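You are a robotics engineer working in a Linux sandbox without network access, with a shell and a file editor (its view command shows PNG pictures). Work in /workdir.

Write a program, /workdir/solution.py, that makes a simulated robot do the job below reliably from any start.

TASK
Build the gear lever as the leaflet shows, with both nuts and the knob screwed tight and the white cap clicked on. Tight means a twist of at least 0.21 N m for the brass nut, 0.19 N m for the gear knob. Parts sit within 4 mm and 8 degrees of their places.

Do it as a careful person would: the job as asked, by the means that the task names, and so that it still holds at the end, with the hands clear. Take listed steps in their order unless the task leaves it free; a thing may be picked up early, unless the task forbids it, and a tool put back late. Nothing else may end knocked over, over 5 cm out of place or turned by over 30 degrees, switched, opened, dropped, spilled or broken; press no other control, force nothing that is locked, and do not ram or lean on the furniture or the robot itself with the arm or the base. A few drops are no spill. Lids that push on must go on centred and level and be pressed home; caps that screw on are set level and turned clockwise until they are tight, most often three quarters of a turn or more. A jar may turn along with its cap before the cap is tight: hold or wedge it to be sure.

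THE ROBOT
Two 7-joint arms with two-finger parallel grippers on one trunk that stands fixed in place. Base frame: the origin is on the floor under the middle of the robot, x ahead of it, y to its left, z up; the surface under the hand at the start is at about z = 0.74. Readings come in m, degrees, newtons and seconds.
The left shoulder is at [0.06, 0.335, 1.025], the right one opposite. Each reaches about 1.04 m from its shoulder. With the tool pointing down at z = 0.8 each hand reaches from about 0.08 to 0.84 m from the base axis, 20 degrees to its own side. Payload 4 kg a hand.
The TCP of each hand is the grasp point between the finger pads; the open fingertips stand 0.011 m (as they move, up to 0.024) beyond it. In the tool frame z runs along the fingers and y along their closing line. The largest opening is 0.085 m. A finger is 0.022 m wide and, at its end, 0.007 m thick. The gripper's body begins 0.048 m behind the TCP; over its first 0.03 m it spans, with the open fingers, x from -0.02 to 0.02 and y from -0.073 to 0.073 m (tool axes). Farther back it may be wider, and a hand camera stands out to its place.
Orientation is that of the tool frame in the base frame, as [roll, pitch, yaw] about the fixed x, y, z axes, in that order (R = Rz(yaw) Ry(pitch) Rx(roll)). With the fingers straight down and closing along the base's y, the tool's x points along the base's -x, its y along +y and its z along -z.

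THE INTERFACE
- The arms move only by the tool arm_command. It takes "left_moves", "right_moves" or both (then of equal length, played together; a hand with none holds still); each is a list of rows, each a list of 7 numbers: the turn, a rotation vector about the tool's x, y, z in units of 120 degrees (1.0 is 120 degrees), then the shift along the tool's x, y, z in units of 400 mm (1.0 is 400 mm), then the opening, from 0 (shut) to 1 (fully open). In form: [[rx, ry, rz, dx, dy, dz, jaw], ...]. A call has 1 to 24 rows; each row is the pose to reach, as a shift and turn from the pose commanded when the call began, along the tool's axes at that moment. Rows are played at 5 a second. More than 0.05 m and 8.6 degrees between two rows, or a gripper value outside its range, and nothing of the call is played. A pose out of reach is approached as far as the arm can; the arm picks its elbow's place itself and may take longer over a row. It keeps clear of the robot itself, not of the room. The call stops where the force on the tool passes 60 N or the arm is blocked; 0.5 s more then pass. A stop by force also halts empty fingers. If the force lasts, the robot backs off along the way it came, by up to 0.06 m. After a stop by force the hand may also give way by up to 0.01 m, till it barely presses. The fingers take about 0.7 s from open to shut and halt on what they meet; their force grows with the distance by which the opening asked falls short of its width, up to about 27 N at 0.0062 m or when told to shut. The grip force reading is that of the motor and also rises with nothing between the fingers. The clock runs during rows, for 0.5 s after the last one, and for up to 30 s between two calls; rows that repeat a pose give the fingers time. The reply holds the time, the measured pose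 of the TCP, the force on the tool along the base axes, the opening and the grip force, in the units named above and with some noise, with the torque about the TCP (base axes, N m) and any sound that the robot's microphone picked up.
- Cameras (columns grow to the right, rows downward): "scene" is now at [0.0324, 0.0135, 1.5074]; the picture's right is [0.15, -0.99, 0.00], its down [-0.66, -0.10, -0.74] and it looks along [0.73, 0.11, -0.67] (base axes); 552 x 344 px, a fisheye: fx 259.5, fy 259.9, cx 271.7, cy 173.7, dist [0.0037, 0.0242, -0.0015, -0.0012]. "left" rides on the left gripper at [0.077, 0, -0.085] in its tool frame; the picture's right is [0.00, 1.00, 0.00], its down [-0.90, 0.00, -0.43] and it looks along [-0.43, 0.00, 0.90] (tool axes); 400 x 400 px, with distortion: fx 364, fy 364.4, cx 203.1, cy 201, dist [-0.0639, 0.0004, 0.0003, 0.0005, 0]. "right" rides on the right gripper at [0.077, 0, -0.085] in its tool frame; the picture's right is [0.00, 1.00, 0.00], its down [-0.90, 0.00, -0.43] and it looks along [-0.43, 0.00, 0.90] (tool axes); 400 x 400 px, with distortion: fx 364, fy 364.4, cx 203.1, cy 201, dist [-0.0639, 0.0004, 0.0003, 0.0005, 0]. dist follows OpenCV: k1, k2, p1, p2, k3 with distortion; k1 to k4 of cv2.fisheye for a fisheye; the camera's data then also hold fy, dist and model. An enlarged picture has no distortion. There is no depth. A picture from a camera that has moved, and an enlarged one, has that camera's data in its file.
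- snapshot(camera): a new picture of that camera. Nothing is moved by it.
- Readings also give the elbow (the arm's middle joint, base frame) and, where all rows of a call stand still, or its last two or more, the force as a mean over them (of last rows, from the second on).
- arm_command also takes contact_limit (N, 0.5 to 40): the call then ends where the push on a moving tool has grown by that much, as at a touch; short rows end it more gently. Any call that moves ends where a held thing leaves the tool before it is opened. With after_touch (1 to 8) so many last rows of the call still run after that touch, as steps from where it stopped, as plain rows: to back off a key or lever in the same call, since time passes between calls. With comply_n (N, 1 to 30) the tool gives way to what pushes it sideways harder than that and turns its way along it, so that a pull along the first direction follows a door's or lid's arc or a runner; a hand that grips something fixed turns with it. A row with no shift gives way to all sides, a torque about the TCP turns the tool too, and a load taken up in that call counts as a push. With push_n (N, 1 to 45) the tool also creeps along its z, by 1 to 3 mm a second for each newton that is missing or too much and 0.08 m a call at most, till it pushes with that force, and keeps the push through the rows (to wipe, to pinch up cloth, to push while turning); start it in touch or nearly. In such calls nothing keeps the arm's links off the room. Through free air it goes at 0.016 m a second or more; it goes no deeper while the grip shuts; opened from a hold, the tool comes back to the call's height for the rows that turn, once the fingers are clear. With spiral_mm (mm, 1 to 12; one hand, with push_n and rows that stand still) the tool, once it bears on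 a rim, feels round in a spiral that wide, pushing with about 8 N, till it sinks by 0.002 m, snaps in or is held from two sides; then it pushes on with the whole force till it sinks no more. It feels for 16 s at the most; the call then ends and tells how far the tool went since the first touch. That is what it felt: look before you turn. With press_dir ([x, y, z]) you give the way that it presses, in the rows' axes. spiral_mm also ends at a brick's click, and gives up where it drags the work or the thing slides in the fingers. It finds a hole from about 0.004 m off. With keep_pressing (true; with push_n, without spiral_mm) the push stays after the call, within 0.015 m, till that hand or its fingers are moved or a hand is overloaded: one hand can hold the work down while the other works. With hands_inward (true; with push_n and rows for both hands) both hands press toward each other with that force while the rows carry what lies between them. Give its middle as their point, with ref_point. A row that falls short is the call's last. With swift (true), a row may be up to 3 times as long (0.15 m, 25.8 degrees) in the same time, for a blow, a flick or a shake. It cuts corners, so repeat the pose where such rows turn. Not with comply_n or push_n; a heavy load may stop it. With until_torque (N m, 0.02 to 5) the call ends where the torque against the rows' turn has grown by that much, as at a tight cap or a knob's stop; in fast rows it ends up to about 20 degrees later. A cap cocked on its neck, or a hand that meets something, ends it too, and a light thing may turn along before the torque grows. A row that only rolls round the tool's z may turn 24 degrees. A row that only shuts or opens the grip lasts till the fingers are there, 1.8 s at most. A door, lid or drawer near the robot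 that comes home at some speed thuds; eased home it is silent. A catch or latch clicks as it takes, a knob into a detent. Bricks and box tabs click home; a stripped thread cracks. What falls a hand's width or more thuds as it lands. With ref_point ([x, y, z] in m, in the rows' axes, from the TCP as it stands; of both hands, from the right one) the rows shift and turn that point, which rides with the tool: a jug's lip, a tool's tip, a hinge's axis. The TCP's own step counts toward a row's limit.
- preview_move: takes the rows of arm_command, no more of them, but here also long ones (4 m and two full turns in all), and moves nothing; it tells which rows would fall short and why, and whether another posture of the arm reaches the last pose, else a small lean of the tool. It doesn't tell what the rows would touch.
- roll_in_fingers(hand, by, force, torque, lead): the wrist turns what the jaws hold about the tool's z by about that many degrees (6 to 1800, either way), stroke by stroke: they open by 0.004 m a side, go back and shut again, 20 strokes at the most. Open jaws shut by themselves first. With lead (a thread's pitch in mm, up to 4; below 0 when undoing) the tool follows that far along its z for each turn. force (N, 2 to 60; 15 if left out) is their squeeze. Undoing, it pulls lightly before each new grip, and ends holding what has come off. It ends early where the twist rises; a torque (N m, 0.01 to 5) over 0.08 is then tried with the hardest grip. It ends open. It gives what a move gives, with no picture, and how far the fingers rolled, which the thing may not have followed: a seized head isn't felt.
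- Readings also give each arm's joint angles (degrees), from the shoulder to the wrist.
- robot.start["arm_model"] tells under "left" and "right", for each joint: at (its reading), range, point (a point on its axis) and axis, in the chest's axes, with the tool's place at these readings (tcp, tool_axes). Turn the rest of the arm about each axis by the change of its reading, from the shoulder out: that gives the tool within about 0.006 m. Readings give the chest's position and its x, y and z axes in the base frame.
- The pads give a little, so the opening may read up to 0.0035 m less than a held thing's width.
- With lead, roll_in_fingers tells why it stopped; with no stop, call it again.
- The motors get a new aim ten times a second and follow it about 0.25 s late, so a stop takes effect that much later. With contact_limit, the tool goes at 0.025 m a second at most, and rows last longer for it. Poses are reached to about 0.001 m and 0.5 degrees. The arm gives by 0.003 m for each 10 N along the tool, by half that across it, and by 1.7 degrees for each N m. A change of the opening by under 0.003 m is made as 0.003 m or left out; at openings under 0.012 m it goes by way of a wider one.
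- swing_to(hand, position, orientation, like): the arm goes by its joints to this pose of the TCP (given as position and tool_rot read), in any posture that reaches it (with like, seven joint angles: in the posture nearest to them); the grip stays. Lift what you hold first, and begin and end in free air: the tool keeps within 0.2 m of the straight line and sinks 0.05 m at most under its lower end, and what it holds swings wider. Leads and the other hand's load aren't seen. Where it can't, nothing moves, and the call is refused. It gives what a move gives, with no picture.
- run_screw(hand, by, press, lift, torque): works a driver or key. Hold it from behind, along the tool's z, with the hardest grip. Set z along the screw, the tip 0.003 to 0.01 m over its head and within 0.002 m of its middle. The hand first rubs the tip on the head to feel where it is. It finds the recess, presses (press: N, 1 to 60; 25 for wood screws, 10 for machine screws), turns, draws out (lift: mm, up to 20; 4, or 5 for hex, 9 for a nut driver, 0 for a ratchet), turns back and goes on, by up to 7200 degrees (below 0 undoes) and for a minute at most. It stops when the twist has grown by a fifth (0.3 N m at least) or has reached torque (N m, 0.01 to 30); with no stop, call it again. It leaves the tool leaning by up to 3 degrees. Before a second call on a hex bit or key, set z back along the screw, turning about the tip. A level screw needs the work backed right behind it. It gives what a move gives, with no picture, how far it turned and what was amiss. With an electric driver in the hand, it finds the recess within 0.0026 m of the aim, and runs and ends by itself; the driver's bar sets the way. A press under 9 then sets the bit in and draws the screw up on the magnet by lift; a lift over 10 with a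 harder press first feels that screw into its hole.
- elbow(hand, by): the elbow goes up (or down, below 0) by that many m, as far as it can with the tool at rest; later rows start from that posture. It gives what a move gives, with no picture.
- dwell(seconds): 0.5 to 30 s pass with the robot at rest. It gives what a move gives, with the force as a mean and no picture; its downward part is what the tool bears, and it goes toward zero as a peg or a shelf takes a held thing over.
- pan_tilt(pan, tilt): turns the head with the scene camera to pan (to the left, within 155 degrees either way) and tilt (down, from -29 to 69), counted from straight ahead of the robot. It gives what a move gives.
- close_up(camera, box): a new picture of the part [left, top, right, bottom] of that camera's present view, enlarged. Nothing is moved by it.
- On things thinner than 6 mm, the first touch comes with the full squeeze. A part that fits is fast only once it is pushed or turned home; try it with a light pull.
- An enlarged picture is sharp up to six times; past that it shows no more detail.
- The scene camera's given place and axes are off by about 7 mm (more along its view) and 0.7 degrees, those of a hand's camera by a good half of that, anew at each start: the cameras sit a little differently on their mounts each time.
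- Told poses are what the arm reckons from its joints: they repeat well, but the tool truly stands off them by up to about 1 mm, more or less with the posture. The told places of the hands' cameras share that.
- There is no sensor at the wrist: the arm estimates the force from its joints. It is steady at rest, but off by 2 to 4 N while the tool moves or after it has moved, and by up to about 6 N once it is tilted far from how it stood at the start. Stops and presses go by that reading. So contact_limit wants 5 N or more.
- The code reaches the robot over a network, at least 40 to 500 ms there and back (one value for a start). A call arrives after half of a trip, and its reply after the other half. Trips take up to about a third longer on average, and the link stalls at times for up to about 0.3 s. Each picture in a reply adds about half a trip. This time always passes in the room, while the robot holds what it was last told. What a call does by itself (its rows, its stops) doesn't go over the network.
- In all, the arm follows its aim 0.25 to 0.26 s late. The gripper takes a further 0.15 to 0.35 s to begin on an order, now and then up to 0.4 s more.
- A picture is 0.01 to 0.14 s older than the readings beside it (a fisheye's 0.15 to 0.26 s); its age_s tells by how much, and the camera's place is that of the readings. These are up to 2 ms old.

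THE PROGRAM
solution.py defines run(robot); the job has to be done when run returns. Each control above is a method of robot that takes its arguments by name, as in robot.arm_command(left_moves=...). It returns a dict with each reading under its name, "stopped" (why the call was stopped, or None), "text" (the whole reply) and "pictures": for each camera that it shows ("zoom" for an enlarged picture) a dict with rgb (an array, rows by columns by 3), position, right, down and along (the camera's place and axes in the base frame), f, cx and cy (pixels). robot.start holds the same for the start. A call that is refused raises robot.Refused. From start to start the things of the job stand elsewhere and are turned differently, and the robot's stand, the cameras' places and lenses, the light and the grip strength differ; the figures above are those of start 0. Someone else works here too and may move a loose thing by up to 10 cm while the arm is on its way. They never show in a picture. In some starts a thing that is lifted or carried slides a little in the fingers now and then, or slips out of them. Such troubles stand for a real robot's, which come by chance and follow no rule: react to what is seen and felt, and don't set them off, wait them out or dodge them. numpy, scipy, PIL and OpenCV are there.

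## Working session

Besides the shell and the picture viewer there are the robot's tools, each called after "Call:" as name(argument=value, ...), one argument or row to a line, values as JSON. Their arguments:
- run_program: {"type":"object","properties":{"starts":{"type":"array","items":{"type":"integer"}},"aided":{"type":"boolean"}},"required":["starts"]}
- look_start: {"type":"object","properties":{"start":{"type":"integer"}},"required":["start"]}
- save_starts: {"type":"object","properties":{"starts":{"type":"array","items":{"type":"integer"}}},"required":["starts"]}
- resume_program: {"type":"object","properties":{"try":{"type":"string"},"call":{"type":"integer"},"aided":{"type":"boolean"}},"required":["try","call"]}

Start 0 reads:
time_s: 0.0
left_position: [0.4833, 0.2482, 1.0478]
left_tool_rot: [180.0, 0.0, -180.0]
left_contact_force: [0.0, 0.0, 0.0]
left_torque: [0.0, 0.0, 0.0]
left_width: 0.0853
left_gripper_force: 0.1
left_joint angles: [-4.6, 18.8, -21.6, 84.9, 7.0, 77.6, 162.5]
left_elbow: [0.1921, 0.3471, 1.424]
right_position: [0.4925, -0.2295, 1.0137]
right_tool_rot: [180.0, 0.1, 180.0]
right_contact_force: [0.0, 0.0, 0.0]
right_torque: [0.0, 0.0, 0.0]
right_width: 0.0853
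right_gripper_force: 0.1
right_joint angles: [-24.9, 32.8, -62.7, 86.5, 29.4, 78.6, 140.2]
right_elbow: [0.2589, -0.4321, 1.3821]
chest position: [0.0001, -0.0001, 1.0247]
chest axes: [[1.0, 0.0004, 0.0], [-0.0004, 1.0, 0.0], [0.0, 0.0, 1.0]]
head pan, tilt: [8.7, 42.2]
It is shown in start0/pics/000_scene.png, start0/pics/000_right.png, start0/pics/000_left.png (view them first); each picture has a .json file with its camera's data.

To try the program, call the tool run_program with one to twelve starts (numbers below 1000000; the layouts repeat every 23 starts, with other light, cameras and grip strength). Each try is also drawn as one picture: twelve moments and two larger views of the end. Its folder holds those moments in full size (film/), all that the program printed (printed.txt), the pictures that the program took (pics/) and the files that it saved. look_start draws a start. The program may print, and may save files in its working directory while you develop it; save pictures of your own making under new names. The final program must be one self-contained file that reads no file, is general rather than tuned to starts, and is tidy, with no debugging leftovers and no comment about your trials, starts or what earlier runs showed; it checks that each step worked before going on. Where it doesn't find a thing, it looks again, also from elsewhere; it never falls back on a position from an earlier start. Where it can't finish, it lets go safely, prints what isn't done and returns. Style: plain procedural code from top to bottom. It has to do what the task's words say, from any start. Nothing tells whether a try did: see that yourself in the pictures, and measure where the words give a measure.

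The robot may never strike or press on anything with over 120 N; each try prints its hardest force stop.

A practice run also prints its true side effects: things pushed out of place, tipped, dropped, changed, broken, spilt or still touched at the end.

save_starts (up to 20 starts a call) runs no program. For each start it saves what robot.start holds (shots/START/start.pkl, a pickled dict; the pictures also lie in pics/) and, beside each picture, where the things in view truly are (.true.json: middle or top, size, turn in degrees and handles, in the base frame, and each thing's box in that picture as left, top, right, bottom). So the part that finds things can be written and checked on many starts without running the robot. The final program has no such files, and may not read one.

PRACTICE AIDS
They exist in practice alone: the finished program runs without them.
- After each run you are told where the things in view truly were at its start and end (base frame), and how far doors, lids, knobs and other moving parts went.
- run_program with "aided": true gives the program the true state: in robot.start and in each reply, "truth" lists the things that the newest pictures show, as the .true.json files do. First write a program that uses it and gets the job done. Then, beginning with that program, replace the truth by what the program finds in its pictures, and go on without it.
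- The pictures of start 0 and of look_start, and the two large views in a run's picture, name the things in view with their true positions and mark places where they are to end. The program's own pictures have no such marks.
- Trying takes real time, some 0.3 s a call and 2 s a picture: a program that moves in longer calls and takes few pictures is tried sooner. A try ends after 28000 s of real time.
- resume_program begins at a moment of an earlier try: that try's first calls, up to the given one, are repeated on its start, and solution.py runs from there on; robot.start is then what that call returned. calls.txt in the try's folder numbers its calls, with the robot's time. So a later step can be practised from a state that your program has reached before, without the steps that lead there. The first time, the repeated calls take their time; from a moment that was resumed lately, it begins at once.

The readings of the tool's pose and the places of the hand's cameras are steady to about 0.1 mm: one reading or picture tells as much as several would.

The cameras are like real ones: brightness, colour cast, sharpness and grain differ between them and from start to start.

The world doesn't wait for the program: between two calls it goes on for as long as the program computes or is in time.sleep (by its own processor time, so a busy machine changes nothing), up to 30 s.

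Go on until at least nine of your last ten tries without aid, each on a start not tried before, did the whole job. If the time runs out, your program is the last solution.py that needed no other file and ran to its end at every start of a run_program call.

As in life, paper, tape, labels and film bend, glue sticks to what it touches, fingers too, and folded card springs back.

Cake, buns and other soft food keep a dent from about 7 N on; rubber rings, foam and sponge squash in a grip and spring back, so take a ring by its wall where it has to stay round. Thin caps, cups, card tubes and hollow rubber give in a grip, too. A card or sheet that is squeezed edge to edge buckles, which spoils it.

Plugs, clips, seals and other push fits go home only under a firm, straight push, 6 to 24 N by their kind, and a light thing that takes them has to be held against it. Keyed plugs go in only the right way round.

```bash
cd /workdir && ls -laR . | head -50 && for f in start0/pics/*.json; do echo $f; cat $f; echo; done; nproc; free -g; python3 -V; pip list 2>/dev/null
```

```text
.:
total 16
drwxr-xr-x  4 agent agent 4096 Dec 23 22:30 .
drwxr-xr-x 22 root  root  4096 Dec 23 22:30 ..
drwxr-xr-x  2 agent agent 4096 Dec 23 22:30 pics
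drwxr-xr-x  3 agent agent 4096 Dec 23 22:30 start0

./pics:
total 8
drwxr-xr-x 2 agent agent 4096 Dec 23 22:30 .
drwxr-xr-x 4 agent agent 4096 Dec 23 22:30 ..

./start0:
total 12
drwxr-xr-x 3 agent agent 4096 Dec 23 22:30 .
drwxr-xr-x 4 agent agent 4096 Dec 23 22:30 ..
drwxr-xr-x 2 agent agent 4096 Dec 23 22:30 pics

./start0/pics:
total 716
drwxr-xr-x 2 agent agent   4096 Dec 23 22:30 .
drwxr-xr-x 3 agent agent   4096 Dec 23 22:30 ..
-rw-r--r-- 1 agent agent    272 Jan  1  1970 000_left.json
-rw-r--r-- 1 agent agent 191003 Jan  1  1970 000_left.png
-rw-r--r-- 1 agent agent    274 Jan  1  1970 000_right.json
-rw-r--r-- 1 agent agent 238632 Jan  1  1970 000_right.png
-rw-r--r-- 1 agent agent    274 Jan  1  1970 000_scene.json
-rw-r--r-- 1 agent agent 276607 Jan  1  1970 000_scene.png
start0/pics/000_left.json
{"position": [0.407, 0.2487, 1.1328], "right": [-0.0008, 1.0, 0.0002], "down": [0.9026, 0.0007, 0.4305], "along": [0.4305, 0.0005, -0.9026], "f": 364.0, "cx": 203.1, "cy": 201.0, "fy": 364.4, "dist": [-0.0639, 0.0004, 0.0003, 0.0005, 0], "model": "radial", "age_s": 0.028}
start0/pics/000_right.json
{"position": [0.4154, -0.2305, 1.0986], "right": [-0.0009, 1.0, 0.0003], "down": [0.9021, 0.0007, 0.4317], "along": [0.4317, 0.0006, -0.9021], "f": 364.0, "cx": 203.1, "cy": 201.0, "fy": 364.4, "dist": [-0.0639, 0.0004, 0.0003, 0.0005, 0], "model": "radial", "age_s": 0.031}
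start0/pics/000_scene.json
{"position": [0.0324, 0.0135, 1.5074], "right": [0.1519, -0.9884, 0.0], "down": [-0.6641, -0.102, -0.7407], "along": [0.7321, 0.1125, -0.6719], "f": 259.5, "cx": 271.7, "cy": 173.7, "fy": 259.9, "dist": [0.0037, 0.0242, -0.0015, -0.0012], "model": "fisheye", "age_s": 0.241}
2
               total        used        free      shared  buff/cache   available
Mem:               3           0           3           0           0           3
Swap:              0           0           0
Python 3.13.15
```

View /workdir/start0/pics/000_scene.png

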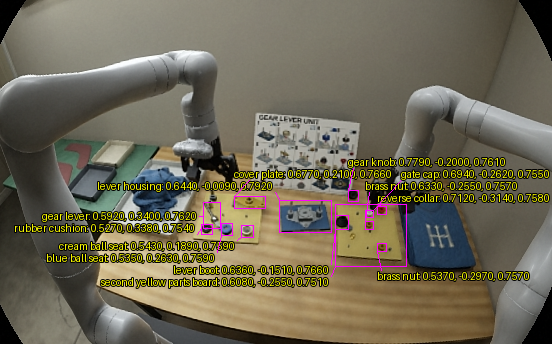

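View /workdir/start0/pics/000_right.png

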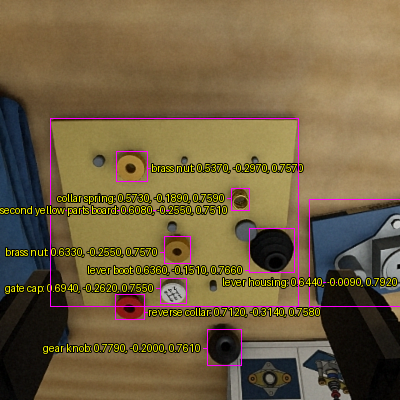

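View /workdir/start0/pics/000_left.png

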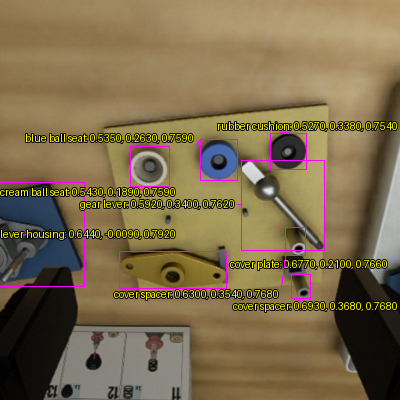

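```bash
cd /workdir && cat > solution.py <<'EOF'
import numpy as np, cv2
def save(name, p):
    cv2.imwrite(name, cv2.cvtColor(p['rgb'], cv2.COLOR_RGB2BGR))
def run(robot):
    print({k:(type(v)) for k,v in robot.start.items()})
    print(robot.start['text'] if 'text' in robot.start else '')
    print(robot.start['arm_model'])
    for t in robot.start.get('truth', []): print(t)
    r = robot.close_up(camera='scene', box=[248,108,368,200])
    print(r['text']); print({k:v for k,v in r['pictures']['zoom'].items() if k!='rgb'}, r['pictures']['zoom']['rgb'].shape)
    for b in ([250,110,310,155],[305,115,365,160],[250,150,310,195],[305,152,365,197],[275,190,340,240],[195,185,275,250],[330,185,410,270]):
        r = robot.close_up(camera='scene', box=b)
EOF
python3 -c "import cv2, scipy, numpy; print(cv2.__version__, scipy.__version__, numpy.__version__)"
```

```text
4.12.0 1.16.1 2.3.5
```

Call:
run_program(
  starts=[0],
  aided=true,
)

```text
start 0: the program ran to its end; ended at 1 s after 8 calls; force stops 0; side effects: none; picture: runs/001_start0/film.png
truly, at the start (base frame, m): lever housing middle [0.644, -0.009, 0.792], turned -79.0 degrees; gear lever middle [0.592, 0.34, 0.762], turned 132.0 degrees; cream ball seat middle [0.543, 0.189, 0.759], turned -84.0 degrees; blue ball seat middle [0.535, 0.263, 0.759], turned -84.0 degrees; rubber cushion middle [0.527, 0.338, 0.754], turned -84.0 degrees; cover plate middle [0.677, 0.21, 0.766], turned -97.0 degrees; cover spacer middle [0.63, 0.354, 0.768], turned 50.0 degrees; cover spacer middle [0.693, 0.368, 0.768], turned 169.0 degrees; lever boot middle [0.636, -0.151, 0.766], turned 83.0 degrees; reverse collar middle [0.712, -0.314, 0.758], turned -172.0 degrees; collar spring middle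 [0.573, -0.189, 0.759], turned 138.0 degrees; brass nut middle [0.537, -0.297, 0.757], turned -144.0 degrees; brass nut middle [0.633, -0.255, 0.757], turned 77.0 degrees; gear knob middle [0.779, -0.2, 0.761], turned -86.0 degrees; gate cap middle [0.694, -0.262, 0.755], turned -62.0 degrees; second yellow parts board middle [0.608, -0.255, 0.751], turned -90.0 degrees
truly, at the end (base frame, m): lever housing middle [0.644, -0.009, 0.792], turned -79.0 degrees; gear lever middle [0.592, 0.34, 0.762], turned 132.0 degrees; cream ball seat middle [0.543, 0.189, 0.759], turned -84.0 degrees; blue ball seat middle [0.535, 0.263, 0.759], turned -84.0 degrees; rubber cushion middle [0.527, 0.338, 0.754], turned -84.0 degrees; cover plate middle [0.677, 0.21, 0.766], turned -97.0 degrees; cover spacer middle [0.63, 0.354, 0.768], turned 50.0 degrees; cover spacer middle [0.693, 0.368, 0.768], turned 169.0 degrees; lever boot middle [0.636, -0.151, 0.766], turned 83.0 degrees; reverse collar middle [0.712, -0.314, 0.758], turned -172.0 degrees; collar spring middle [0.573, -0.189, 0.759], turned 138.0 degrees; brass nut middle [0.537, -0.297, 0.757], turned -144.0 degrees; brass nut middle [0.633, -0.255, 0.757], turned 77.0 degrees; gear knob middle [0.779, -0.2, 0.761], turned -86.0 degrees; gate cap middle [0.694, -0.262, 0.755], turned -62.0 degrees; second yellow parts board middle [0.608, -0.255, 0.751], turned -90.0 degrees
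04], 'yaw': -79.0, 'tilt': 0, 'foot_top_z': [0.74, 0.844]}
{'name': 'gear lever', 'centre': [0.592, 0.34, 0.762], 'size': [0.03, 0.03, 0.152], 'yaw': 132.0, 'tilt': 95, 'foot_top_z': [0.74, 0.783]}
{'name': 'cream ball seat', 'centre': [0.543, 0.189, 0.759], 'size': [0.04, 0.04, 0.017], 'yaw': -84.0, 'tilt': 0, 'foot_top_z': [0.75, 0.767]}
{'name': 'blue ball seat', 'centre': [0.535, 0.263, 0.759], 'size': [0.04, 0.04, 0.017], 'yaw': -84.0, 'tilt': 0, 'foot_top_z': [0.75, 0.767]}
{'name': 'rubber cushion', 'centre': [0.527, 0.338, 0.754], 'size': [0.038, 0.038, 0.009], 'yaw': -84.0, 'tilt': 0, 'foot_top_z': [0.75, 0.759]}
{'name': 'cover plate', 'centre': [0.677, 0.21, 0.766], 'size': [0.132, 0.052, 0.017], 'yaw': -97.0, 'tilt': 0, 'foot_top_z': [0.758, 0.775]}
{'name': 'cover spacer', 'centre': [0.63, 0.354, 0.768], 'size': [0.016, 0.016, 0.037], 'yaw': 50.0, 'tilt': 0, 'foot_top_z': [0.75, 0.787]}
{'name': 'cover spacer', 'centre': [0.693, 0.368, 0.768], 'size': [0.016, 0.016, 0.037], 'yaw': 169.0, 'tilt': 0, 'foot_top_z': [0.75, 0.787]}
{'name': 'lever boot', 'centre': [0.636, -0.151, 0.766], 'size': [0.048, 0.048, 0.032], 'yaw': 83.0, 'tilt': 0, 'foot_top_z': [0.75, 0.782]}
{'name': 'reverse collar', 'centre': [0.712, -0.314, 0.758], 'size': [0.034, 0.034, 0.016], 'yaw': -172.0, 'tilt': 0, 'foot_top_z': [0.75, 0.766]}
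{'name': 'collar spring', 'centre': [0.573, -0.189, 0.759], 'size': [0.017, 0.017, 0.018], 'yaw': 138.0, 'tilt': 0, 'foot_top_z': [0.75, 0.768]}
{'name': 'brass nut', 'centre': [0.537, -0.297, 0.757], 'size': [0.028, 0.028, 0.015], 'yaw': -144.0, 'tilt': 0, 'foot_top_z': [0.75, 0.765]}
{'name': 'brass nut', 'centre': [0.633, -0.255, 0.757], 'size': [0.028, 0.028, 0.015], 'yaw': 77.0, 'tilt': 0, 'foot_top_z': [0.75, 0.765]}
{'name': 'gear knob', 'centre': [0.779, -0.2, 0.761], 'size': [0.043, 0.043, 0.04], 'yaw': -86.0, 'tilt': 133, 'foot_top_z': [0.729, 0.793]}
{'name': 'gate cap', 'centre': [0.694, -0.262, 0.755], 'size': [0.03, 0.03, 0.011], 'yaw': -62.0, 'tilt': 0, 'foot_top_z': [0.75, 0.761]}
{'name': 'second yellow parts board', 'centre': [0.608, -0.255, 0.751], 'size': [0.24, 0.23, 0.022], 'yaw': -90.0, 'tilt': 0, 'foot_top_z': [0.74, 0.762]}
4.33 times; it has an f, cx and cy of its own
{'position': array([0.0324, 0.0135, 1.5074]), 'right': array([ 0.1515, -0.9885,  0.    ]), 'down': array([-0.6641, -0.1018, -0.7407]), 'along': array([ 0.7321,  0.1122, -0.6719]), 'f': 1123.6, 'cx': 104.9, 'cy': 368.3, 'age_s': 0.234} (552, 552, 3)
```

Call:
save_starts(
  starts=[0,1,2,3,4,5,6,7,8,9,10,11],
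)

```text
shots/0: start.pkl, pics/000_scene.true.json, pics/000_right.true.json, pics/000_left.true.json
shots/1: start.pkl, pics/000_scene.true.json, pics/000_right.true.json, pics/000_left.true.json
shots/2: start.pkl, pics/000_scene.true.json, pics/000_right.true.json, pics/000_left.true.json
shots/3: start.pkl, pics/000_scene.true.json, pics/000_right.true.json, pics/000_left.true.json
shots/4: start.pkl, pics/000_scene.true.json, pics/000_right.true.json, pics/000_left.true.json
shots/5: start.pkl, pics/000_scene.true.json, pics/000_right.true.json, pics/000_left.true.json
shots/6: start.pkl, pics/000_scene.true.json, pics/000_right.true.json, pics/000_left.true.json
shots/7: start.pkl, pics/000_scene.true.json, pics/000_right.true.json, pics/000_left.true.json
shots/8: start.pkl, pics/000_scene.true.json, pics/000_right.true.json, pics/000_left.true.json
shots/9: start.pkl, pics/000_scene.true.json, pics/000_right.true.json, pics/000_left.true.json
shots/10: start.pkl, pics/000_scene.true.json, pics/000_right.true.json, pics/000_left.true.json
shots/11: start.pkl, pics/000_scene.true.json, pics/000_right.true.json, pics/000_left.true.json
```

```bash
cd /workdir && ls -R runs/001_start0; head -c 6000 runs/001_start0/printed.txt; cat runs/001_start0/calls.txt
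```

```text
runs/001_start0:
calls.txt
film
film.png
pics
printed.txt
solution.py

runs/001_start0/film:
00_0s.png
01_0s.png
02_0s.png
03_0s.png
04_0s.png
05_0s.png
06_1s.png
07_1s.png
08_1s.png
09_1s.png
10_1s.png
11_1s.png

runs/001_start0/pics:
000_left.json
000_left.png
000_right.json
000_right.png
000_scene.json
000_scene.png
001_zoom.json
001_zoom.png
002_zoom.json
002_zoom.png
003_zoom.json
003_zoom.png
004_zoom.json
004_zoom.png
005_zoom.json
005_zoom.png
006_zoom.json
006_zoom.png
007_zoom.json
007_zoom.png
008_zoom.json
008_zoom.png
{'stopped': <class 'NoneType'>, 'text': <class 'str'>, 'time_s': <class 'float'>, 'left_position': <class 'list'>, 'left_tool_rot': <class 'list'>, 'left_contact_force': <class 'list'>, 'left_torque': <class 'list'>, 'left_width': <class 'float'>, 'left_gripper_force': <class 'float'>, 'left_joint angles': <class 'list'>, 'left_elbow': <class 'list'>, 'right_position': <class 'list'>, 'right_tool_rot': <class 'list'>, 'right_contact_force': <class 'list'>, 'right_torque': <class 'list'>, 'right_width': <class 'float'>, 'right_gripper_force': <class 'float'>, 'right_joint angles': <class 'list'>, 'right_elbow': <class 'list'>, 'chest position': <class 'list'>, 'chest axes': <class 'list'>, 'head pan, tilt': <class 'list'>, 'truth': <class 'list'>, 'pictures': <class 'dict'>, 'arm_model': <class 'dict'>}
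time_s: 0.0
left_position: [0.4833, 0.2482, 1.0478]
left_tool_rot: [180.0, 0.0, -180.0]
left_contact_force: [0.0, 0.0, 0.0]
left_torque: [0.0, 0.0, 0.0]
left_width: 0.0853
left_gripper_force: 0.1
left_joint angles: [-4.6, 18.8, -21.6, 84.9, 7.0, 77.6, 162.5]
left_elbow: [0.1921, 0.3471, 1.424]
right_position: [0.4925, -0.2295, 1.0137]
right_tool_rot: [180.0, 0.1, 180.0]
right_contact_force: [0.0, 0.0, 0.0]
right_torque: [0.0, 0.0, 0.0]
right_width: 0.0853
right_gripper_force: 0.1
right_joint angles: [-24.9, 32.8, -62.7, 86.5, 29.4, 78.6, 140.2]
right_elbow: [0.2589, -0.4321, 1.3821]
chest position: [0.0001, -0.0001, 1.0247]
chest axes: [[1.0, 0.0004, 0.0], [-0.0004, 1.0, 0.0], [0.0, 0.0, 1.0]]
head pan, tilt: [8.7, 42.2]
{'left': {'at': [-4.57, 18.79, -21.59, 84.9, 6.98, 77.61, 162.52], 'range': [[-175.0, 175.0], [-126.0, 126.0], [-175.0, 175.0], [2.0, 145.0], [-175.0, 175.0], [-117.0, 117.0], [-175.0, 175.0]], 'point': [[0.06, 0.33, -0.1284], [0.0596, 0.3354, 0.0], [0.1266, 0.3471, 0.1992], [0.1924, 0.3464, 0.3991], [0.3849, 0.2792, 0.3552], [0.4836, 0.248, 0.3325], [0.4836, 0.2479, 0.1651]], 'axis': [[0.0, 0.0, -1.0], [-0.0797, 0.9968, 0.0], [0.3211, 0.0257, 0.9467], [0.2732, 0.9546, -0.1186], [0.9318, -0.2932, -0.2141], [0.3002, 0.9539, 0.0002], [0.0004, 0.0001, -1.0]], 'slides': [False, False, False, False, False, False, False], 'tcp': [0.4836, 0.2479, 0.023], 'tool_axes': [[-1.0, -0.0002, -0.0004], [-0.0002, 1.0, 0.0001], [0.0004, 0.0001, -1.0]]}, 'right': {'at': [-24.95, 32.77, -62.69, 86.47, 29.41, 78.6, 140.21], 'range': [[-175.0, 175.0], [-126.0, 126.0], [-175.0, 175.0], [2.0, 145.0], [-175.0, 175.0], [-117.0, 117.0], [-175.0, 175.0]], 'point': [[0.06, -0.33, -0.1284], [0.0577, -0.3349, 0.0], [0.1583, -0.3887, 0.1769], [0.2584, -0.432, 0.3569], [0.4124, -0.2966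, 0.3191], [0.4921, -0.2299, 0.2983], [0.4922, -0.2297, 0.1308]], 'axis': [[0.0, 0.0, 1.0], [0.4218, 0.9067, 0.0], [-0.4907, 0.2283, -0.8409], [-0.4839, 0.7311, 0.4809], [-0.7534, -0.6277, 0.1962], [-0.6402, 0.7682, -0.0007], [-0.0016, -0.0004, 1.0]], 'slides': [False, False, False, False, False, False, False], 'tcp': [0.4925, -0.2297, -0.0112], 'tool_axes': [[-1.0, -0.0002, -0.0016], [-0.0002, 1.0, 0.0004], [0.0016, 0.0004, -1.0]]}}
{'name': 'lever housing', 'centre': [0.644, -0.009, 0.792], 'size': [0.18, 0.12, 0.104], 'yaw': -79.0, 'tilt': 0, 'foot_top_z': [0.74, 0.844]}
{'name': 'gear lever', 'centre': [0.592, 0.34, 0.762], 'size': [0.03, 0.03, 0.152], 'yaw': 132.0, 'tilt': 95, 'foot_top_z': [0.74, 0.783]}
{'name': 'cream ball seat', 'centre': [0.543, 0.189, 0.759], 'size': [0.04, 0.04, 0.017], 'yaw': -84.0, 'tilt': 0, 'foot_top_z': [0.75, 0.767]}
{'name': 'blue ball seat', 'centre': [0.535, 0.263, 0.759], 'size': [0.04, 0.04, 0.017], 'yaw': -84.0, 'tilt': 0, 'foot_top_z': [0.75, 0.767]}
{'name': 'rubber cushion', 'centre': [0.527, 0.338, 0.754], 'size': [0.038, 0.038, 0.009], 'yaw': -84.0, 'tilt': 0, 'foot_top_z': [0.75, 0.759]}
{'name': 'cover plate', 'centre': [0.677, 0.21, 0.766], 'size': [0.132, 0.052, 0.017], 'yaw': -97.0, 'tilt': 0, 'foot_top_z': [0.758, 0.775]}
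{'name': 'cover spacer', 'centre': [0.63, 0.354, 0.768], 'size': [0.016, 0.016, 0.037], 'yaw': 50.0, 'tilt': 0, 'foot_top_z': [0.75, 0.787]}
{'name': 'cover spacer', 'centre': [0.693, 0.368, 0.768], 'size': [0.016, 0.016, 0.037], 'yaw': 169.0, 'tilt': 0, 'foot_top_z': [0.75, 0.787]}
{'name': 'lever boot', 'centre': [0.636, -0.151, 0.766], 'size': [0.048, 0.048, 0.032], 'yaw': 83.0, 'tilt': 0, 'foot_top_z': [0.75, 0.782]}
{'name': 'reverse collar', 'centre': [0.712, -0.314, 0.758], 'size': [0.034, 0.034, 0.016], 'yaw': -172.0, 'tilt': 0, 'foot_top_z': [0.75, 0.766]}
{'name': 'collar spring', 'centre': [0.573, -0.189, 0.759], 'size': [0.017, 0.017, 0.018], 'yaw': 138.0, 'tilt': 0, 'foot_top_z': [0.75, 0.768]}
{'name': 'brass nut', 'centre': [0.537, -0.297, 0.757], 'size': [0.028, 0.028, 0.015], 'yaw': -144.0, 'tilt': 0, 'foot_top_z': [0.75, 0.765]}
{'name': 'brass nut', 'centre': [0.633, -0.255, 0.757], 'size': [0.028, 0.028, 0.015], 'yaw': 77.0, 'tilt': 0, 'foot_top_z': [0.75, 0.765]}
{'name': 'gear knob', 'centre': [0.779, -0.2, 0.761], 'size': [0.043, 0.043, 0.04], 'yaw': -86.0, 'tilt': 133, 'foot_top_z': [0.729, 0.793]}
{'name': 'gate cap', 'centre': [0.694, -0.262, 0.755], 'size': [0.03, 0.03, 0.011], 'yaw': -62.0, 'tilt': 0, 'foot_top_z': [0.75, 0.761]}
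{'name': 'second yellow parts board', 'centre': [0.608, -0.255, 0.751], 'size': [0.24, 0.23, 0.022], 'yaw': -90.0, 'tilt': 0, 'foot_top_z': [0.74, 0.762]}
4.33 times; it has an f, cx and cy of its own
{'position': array([0.0324, 0.0135, 1.5074]), 'right': array([ 0.1515, -0.9885,  0.    ]), 'down': array([-0.6641, -0.1018, -0.7407]), 'along': array([ 0.7321,  0.1122, -0.6719]), 'f': 1123.6, 'cx': 104.9, 'cy': 368.3, 'age_s': 0.234} (552, 552, 3)
1 0.1 s close_up
2 0.2 s close_up
3 0.4 s close_up
4 0.5 s close_up
5 0.6 s close_up
6 0.8 s close_up
7 0.9 s close_up
8 1.0 s close_up
```

View /workdir/runs/001_start0/pics/001_zoom.png

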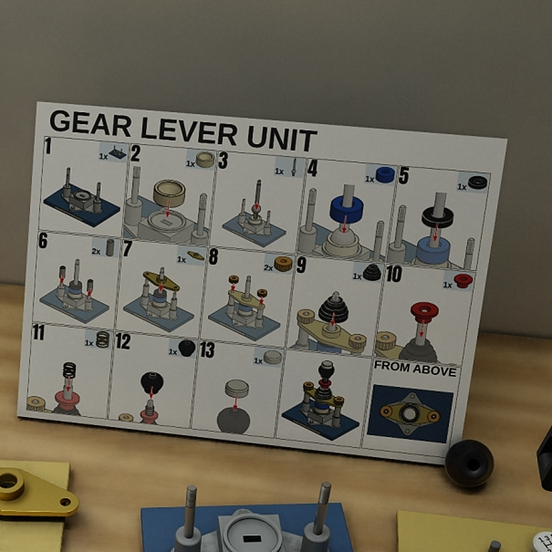

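```bash
cd /workdir && cat > mont.py <<'EOF'
import sys, cv2, numpy as np
def mont(files, out, cols=2, size=None, label=True):
    ims=[cv2.imread(f) if isinstance(f,str) else f for f in files]
    if size: ims=[cv2.resize(i,(size,int(size*i.shape[0]/i.shape[1])),interpolation=cv2.INTER_AREA if size<i.shape[1] else cv2.INTER_CUBIC) for i in ims]
    h=max(i.shape[0] for i in ims); w=max(i.shape[1] for i in ims)
    rows=(len(ims)+cols-1)//cols
    M=np.zeros((rows*h,cols*w,3),np.uint8)
    for k,i in enumerate(ims):
        i=i.copy()
        if label and isinstance(files[k],str): cv2.putText(i,files[k].split('/')[-1][:-4] if 'shots' not in files[k] else files[k].split('/')[1],(3,14),0,0.5,(0,255,255),1)
        M[k//cols*h:k//cols*h+i.shape[0],k%cols*w:k%cols*w+i.shape[1]]=i
    cv2.imwrite(out,M)
if __name__=='__main__':
    mont(sys.argv[4:], sys.argv[1], int(sys.argv[2]), int(sys.argv[3]) or None)
EOF
python3 mont.py /tmp/m.png 2 0 runs/001_start0/pics/00[2-5]_zoom.png; python3 mont.py /tmp/m2.png 3 0 runs/001_start0/pics/00[6-8]_zoom.png
```

```text
(no output)
```

View /tmp/m.png

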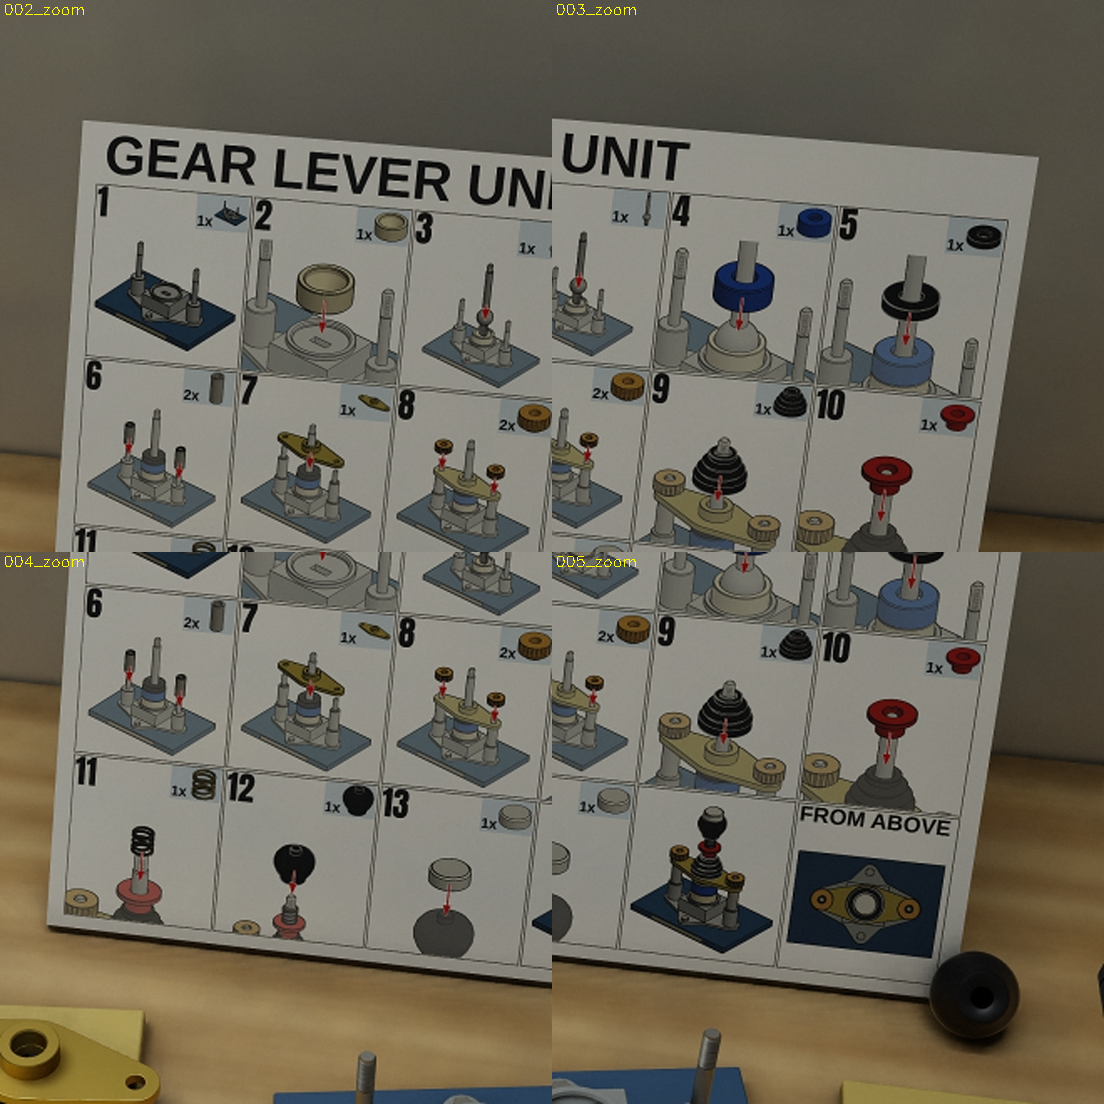

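View /tmp/m2.png

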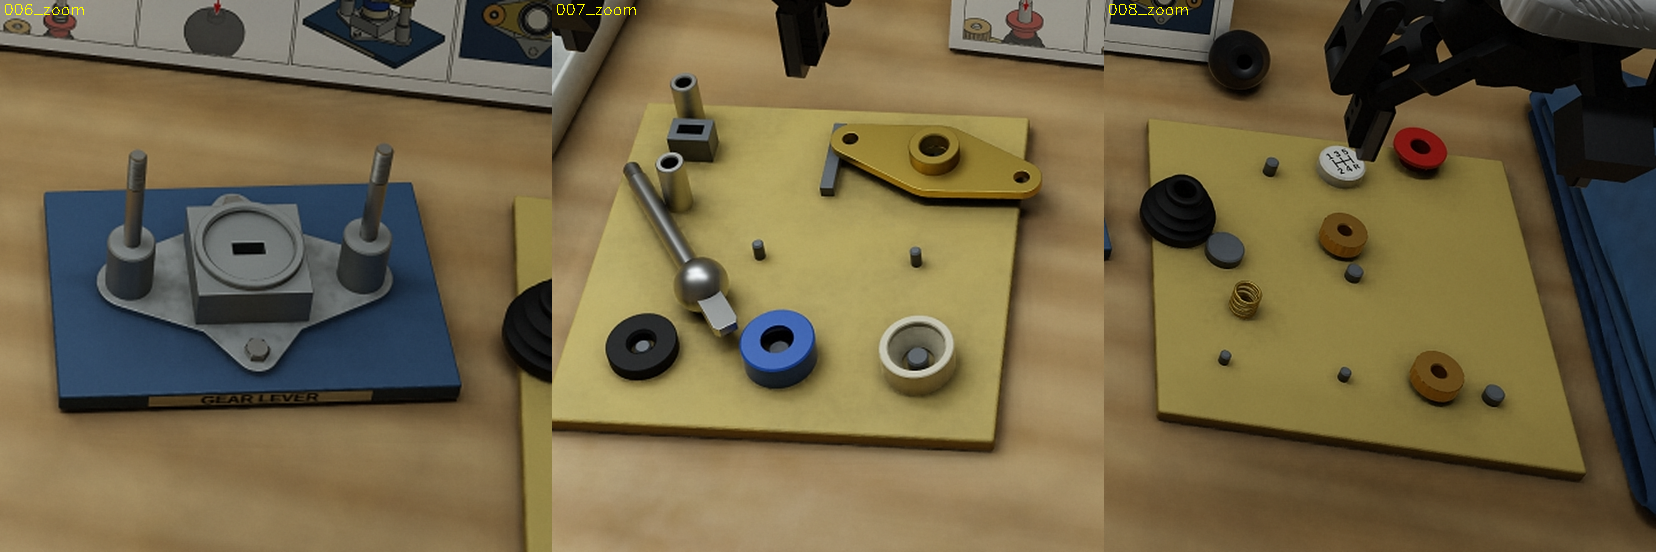

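```bash
cd /workdir && python3 mont.py /tmp/m.png 3 0 $(for i in 0 1 2 3 4 5 6 7 8 9 10 11; do echo shots/$i/pics/000_scene.png; done); cat shots/1/pics/000_scene.true.json | head -c 1500; cat > tr.py <<'EOF'
import json,sys,glob
def truth(d):
    out={}
    L=[]
    for f in sorted(glob.glob(d+'/pics/000_*.true.json')):
        j=json.load(open(f))
        j=j if isinstance(j,list) else j['things']
        for t in j:
            k=(t['name'],tuple(t['centre']))
            if k not in out: out[k]=t
    return list(out.values())
if __name__=='__main__':
    for s in sys.argv[1:]:
        print('start',s)
        for t in truth('shots/'+s): print('  %-28s'%t['name'],t['centre'],t['yaw'],t['tilt'],t['size'] if 'board' in t['name'] else '')
EOF
python3 tr.py 1 2 3 4
```

```text
{"time_s": 0.0, "things": [{"name": "lever housing", "centre": [0.691, -0.127, 0.792], "size": [0.18, 0.12, 0.104], "yaw": -31.0, "tilt": 0, "foot_top_z": [0.74, 0.844], "box": [283, 53, 335, 105]}, {"name": "gear lever", "centre": [0.698, 0.217, 0.761], "size": [0.03, 0.03, 0.152], "yaw": 125.0, "tilt": 97, "foot_top_z": [0.734, 0.788], "box": [211, 65, 230, 89]}, {"name": "cream ball seat", "centre": [0.575, 0.017, 0.756], "size": [0.04, 0.04, 0.017], "yaw": 20.0, "tilt": 25, "foot_top_z": [0.736, 0.775], "box": [266, 96, 277, 108]}, {"name": "blue ball seat", "centre": [0.577, 0.146, 0.759], "size": [0.04, 0.04, 0.017], "yaw": -101.0, "tilt": 0, "foot_top_z": [0.75, 0.767], "box": [229, 94, 240, 106]}, {"name": "rubber cushion", "centre": [0.591, 0.22, 0.754], "size": [0.038, 0.038, 0.009], "yaw": -101.0, "tilt": 0, "foot_top_z": [0.75, 0.759], "box": [210, 94, 221, 103]}, {"name": "cover plate", "centre": [0.777, 0.159, 0.756], "size": [0.132, 0.052, 0.017], "yaw": 97.0, "tilt": 16, "foot_top_z":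 [0.735, 0.777], "box": [220, 59, 253, 67]}, {"name": "cover spacer", "centre": [0.623, 0.086, 0.768], "size": [0.016, 0.016, 0.037], "yaw": 151.0, "tilt": 0, "foot_top_z": [0.75, 0.787], "box": [250, 84, 255, 94]}, {"name": "lever boot", "centre": [0.705, -0.335, 0.766], "size": [0.048, 0.048, 0.032], "yaw": -102.0, "tilt": 0, "foot_top_z": [0.75, 0.782], "box": [355, 74, 368, 87]}, {"name": "reverse collar", "centre": [0.634, -0.408, 0.758], "size": [0.034, 0.034, 0.016], "yaw":start 1
  lever housing                [0.691, -0.127, 0.792] -31.0 0 
  gear lever                   [0.698, 0.217, 0.761] 125.0 97 
  cream ball seat              [0.575, 0.017, 0.756] 20.0 25 
  blue ball seat               [0.577, 0.146, 0.759] -101.0 0 
  rubber cushion               [0.591, 0.22, 0.754] -101.0 0 
  cover plate                  [0.777, 0.159, 0.756] 97.0 16 
  cover spacer                 [0.623, 0.086, 0.768] 151.0 0 
  lever boot                   [0.705, -0.335, 0.766] -102.0 0 
  reverse collar               [0.634, -0.408, 0.758] 154.0 0 
  collar spring                [0.731, -0.275, 0.759] -155.0 0 
  brass nut                    [0.57, -0.4, 0.757] -140.0 0 
  brass nut                    [0.765, -0.338, 0.757] -27.0 0 
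  gear knob                    [0.854, -0.471, 0.76] 3.0 149 
  gate cap                     [0.699, -0.444, 0.755] -100.0 0 Traceback (most recent call last):
  File "/workdir/tr.py", line 15, in <module>
    for t in truth('shots/'+s): print('  %-28s'%t['name'],t['centre'],t['yaw'],t['tilt'],t['size'] if 'board' in t['name'] else '')
                                                                      ~^^^^^^^
KeyError: 'yaw'
```

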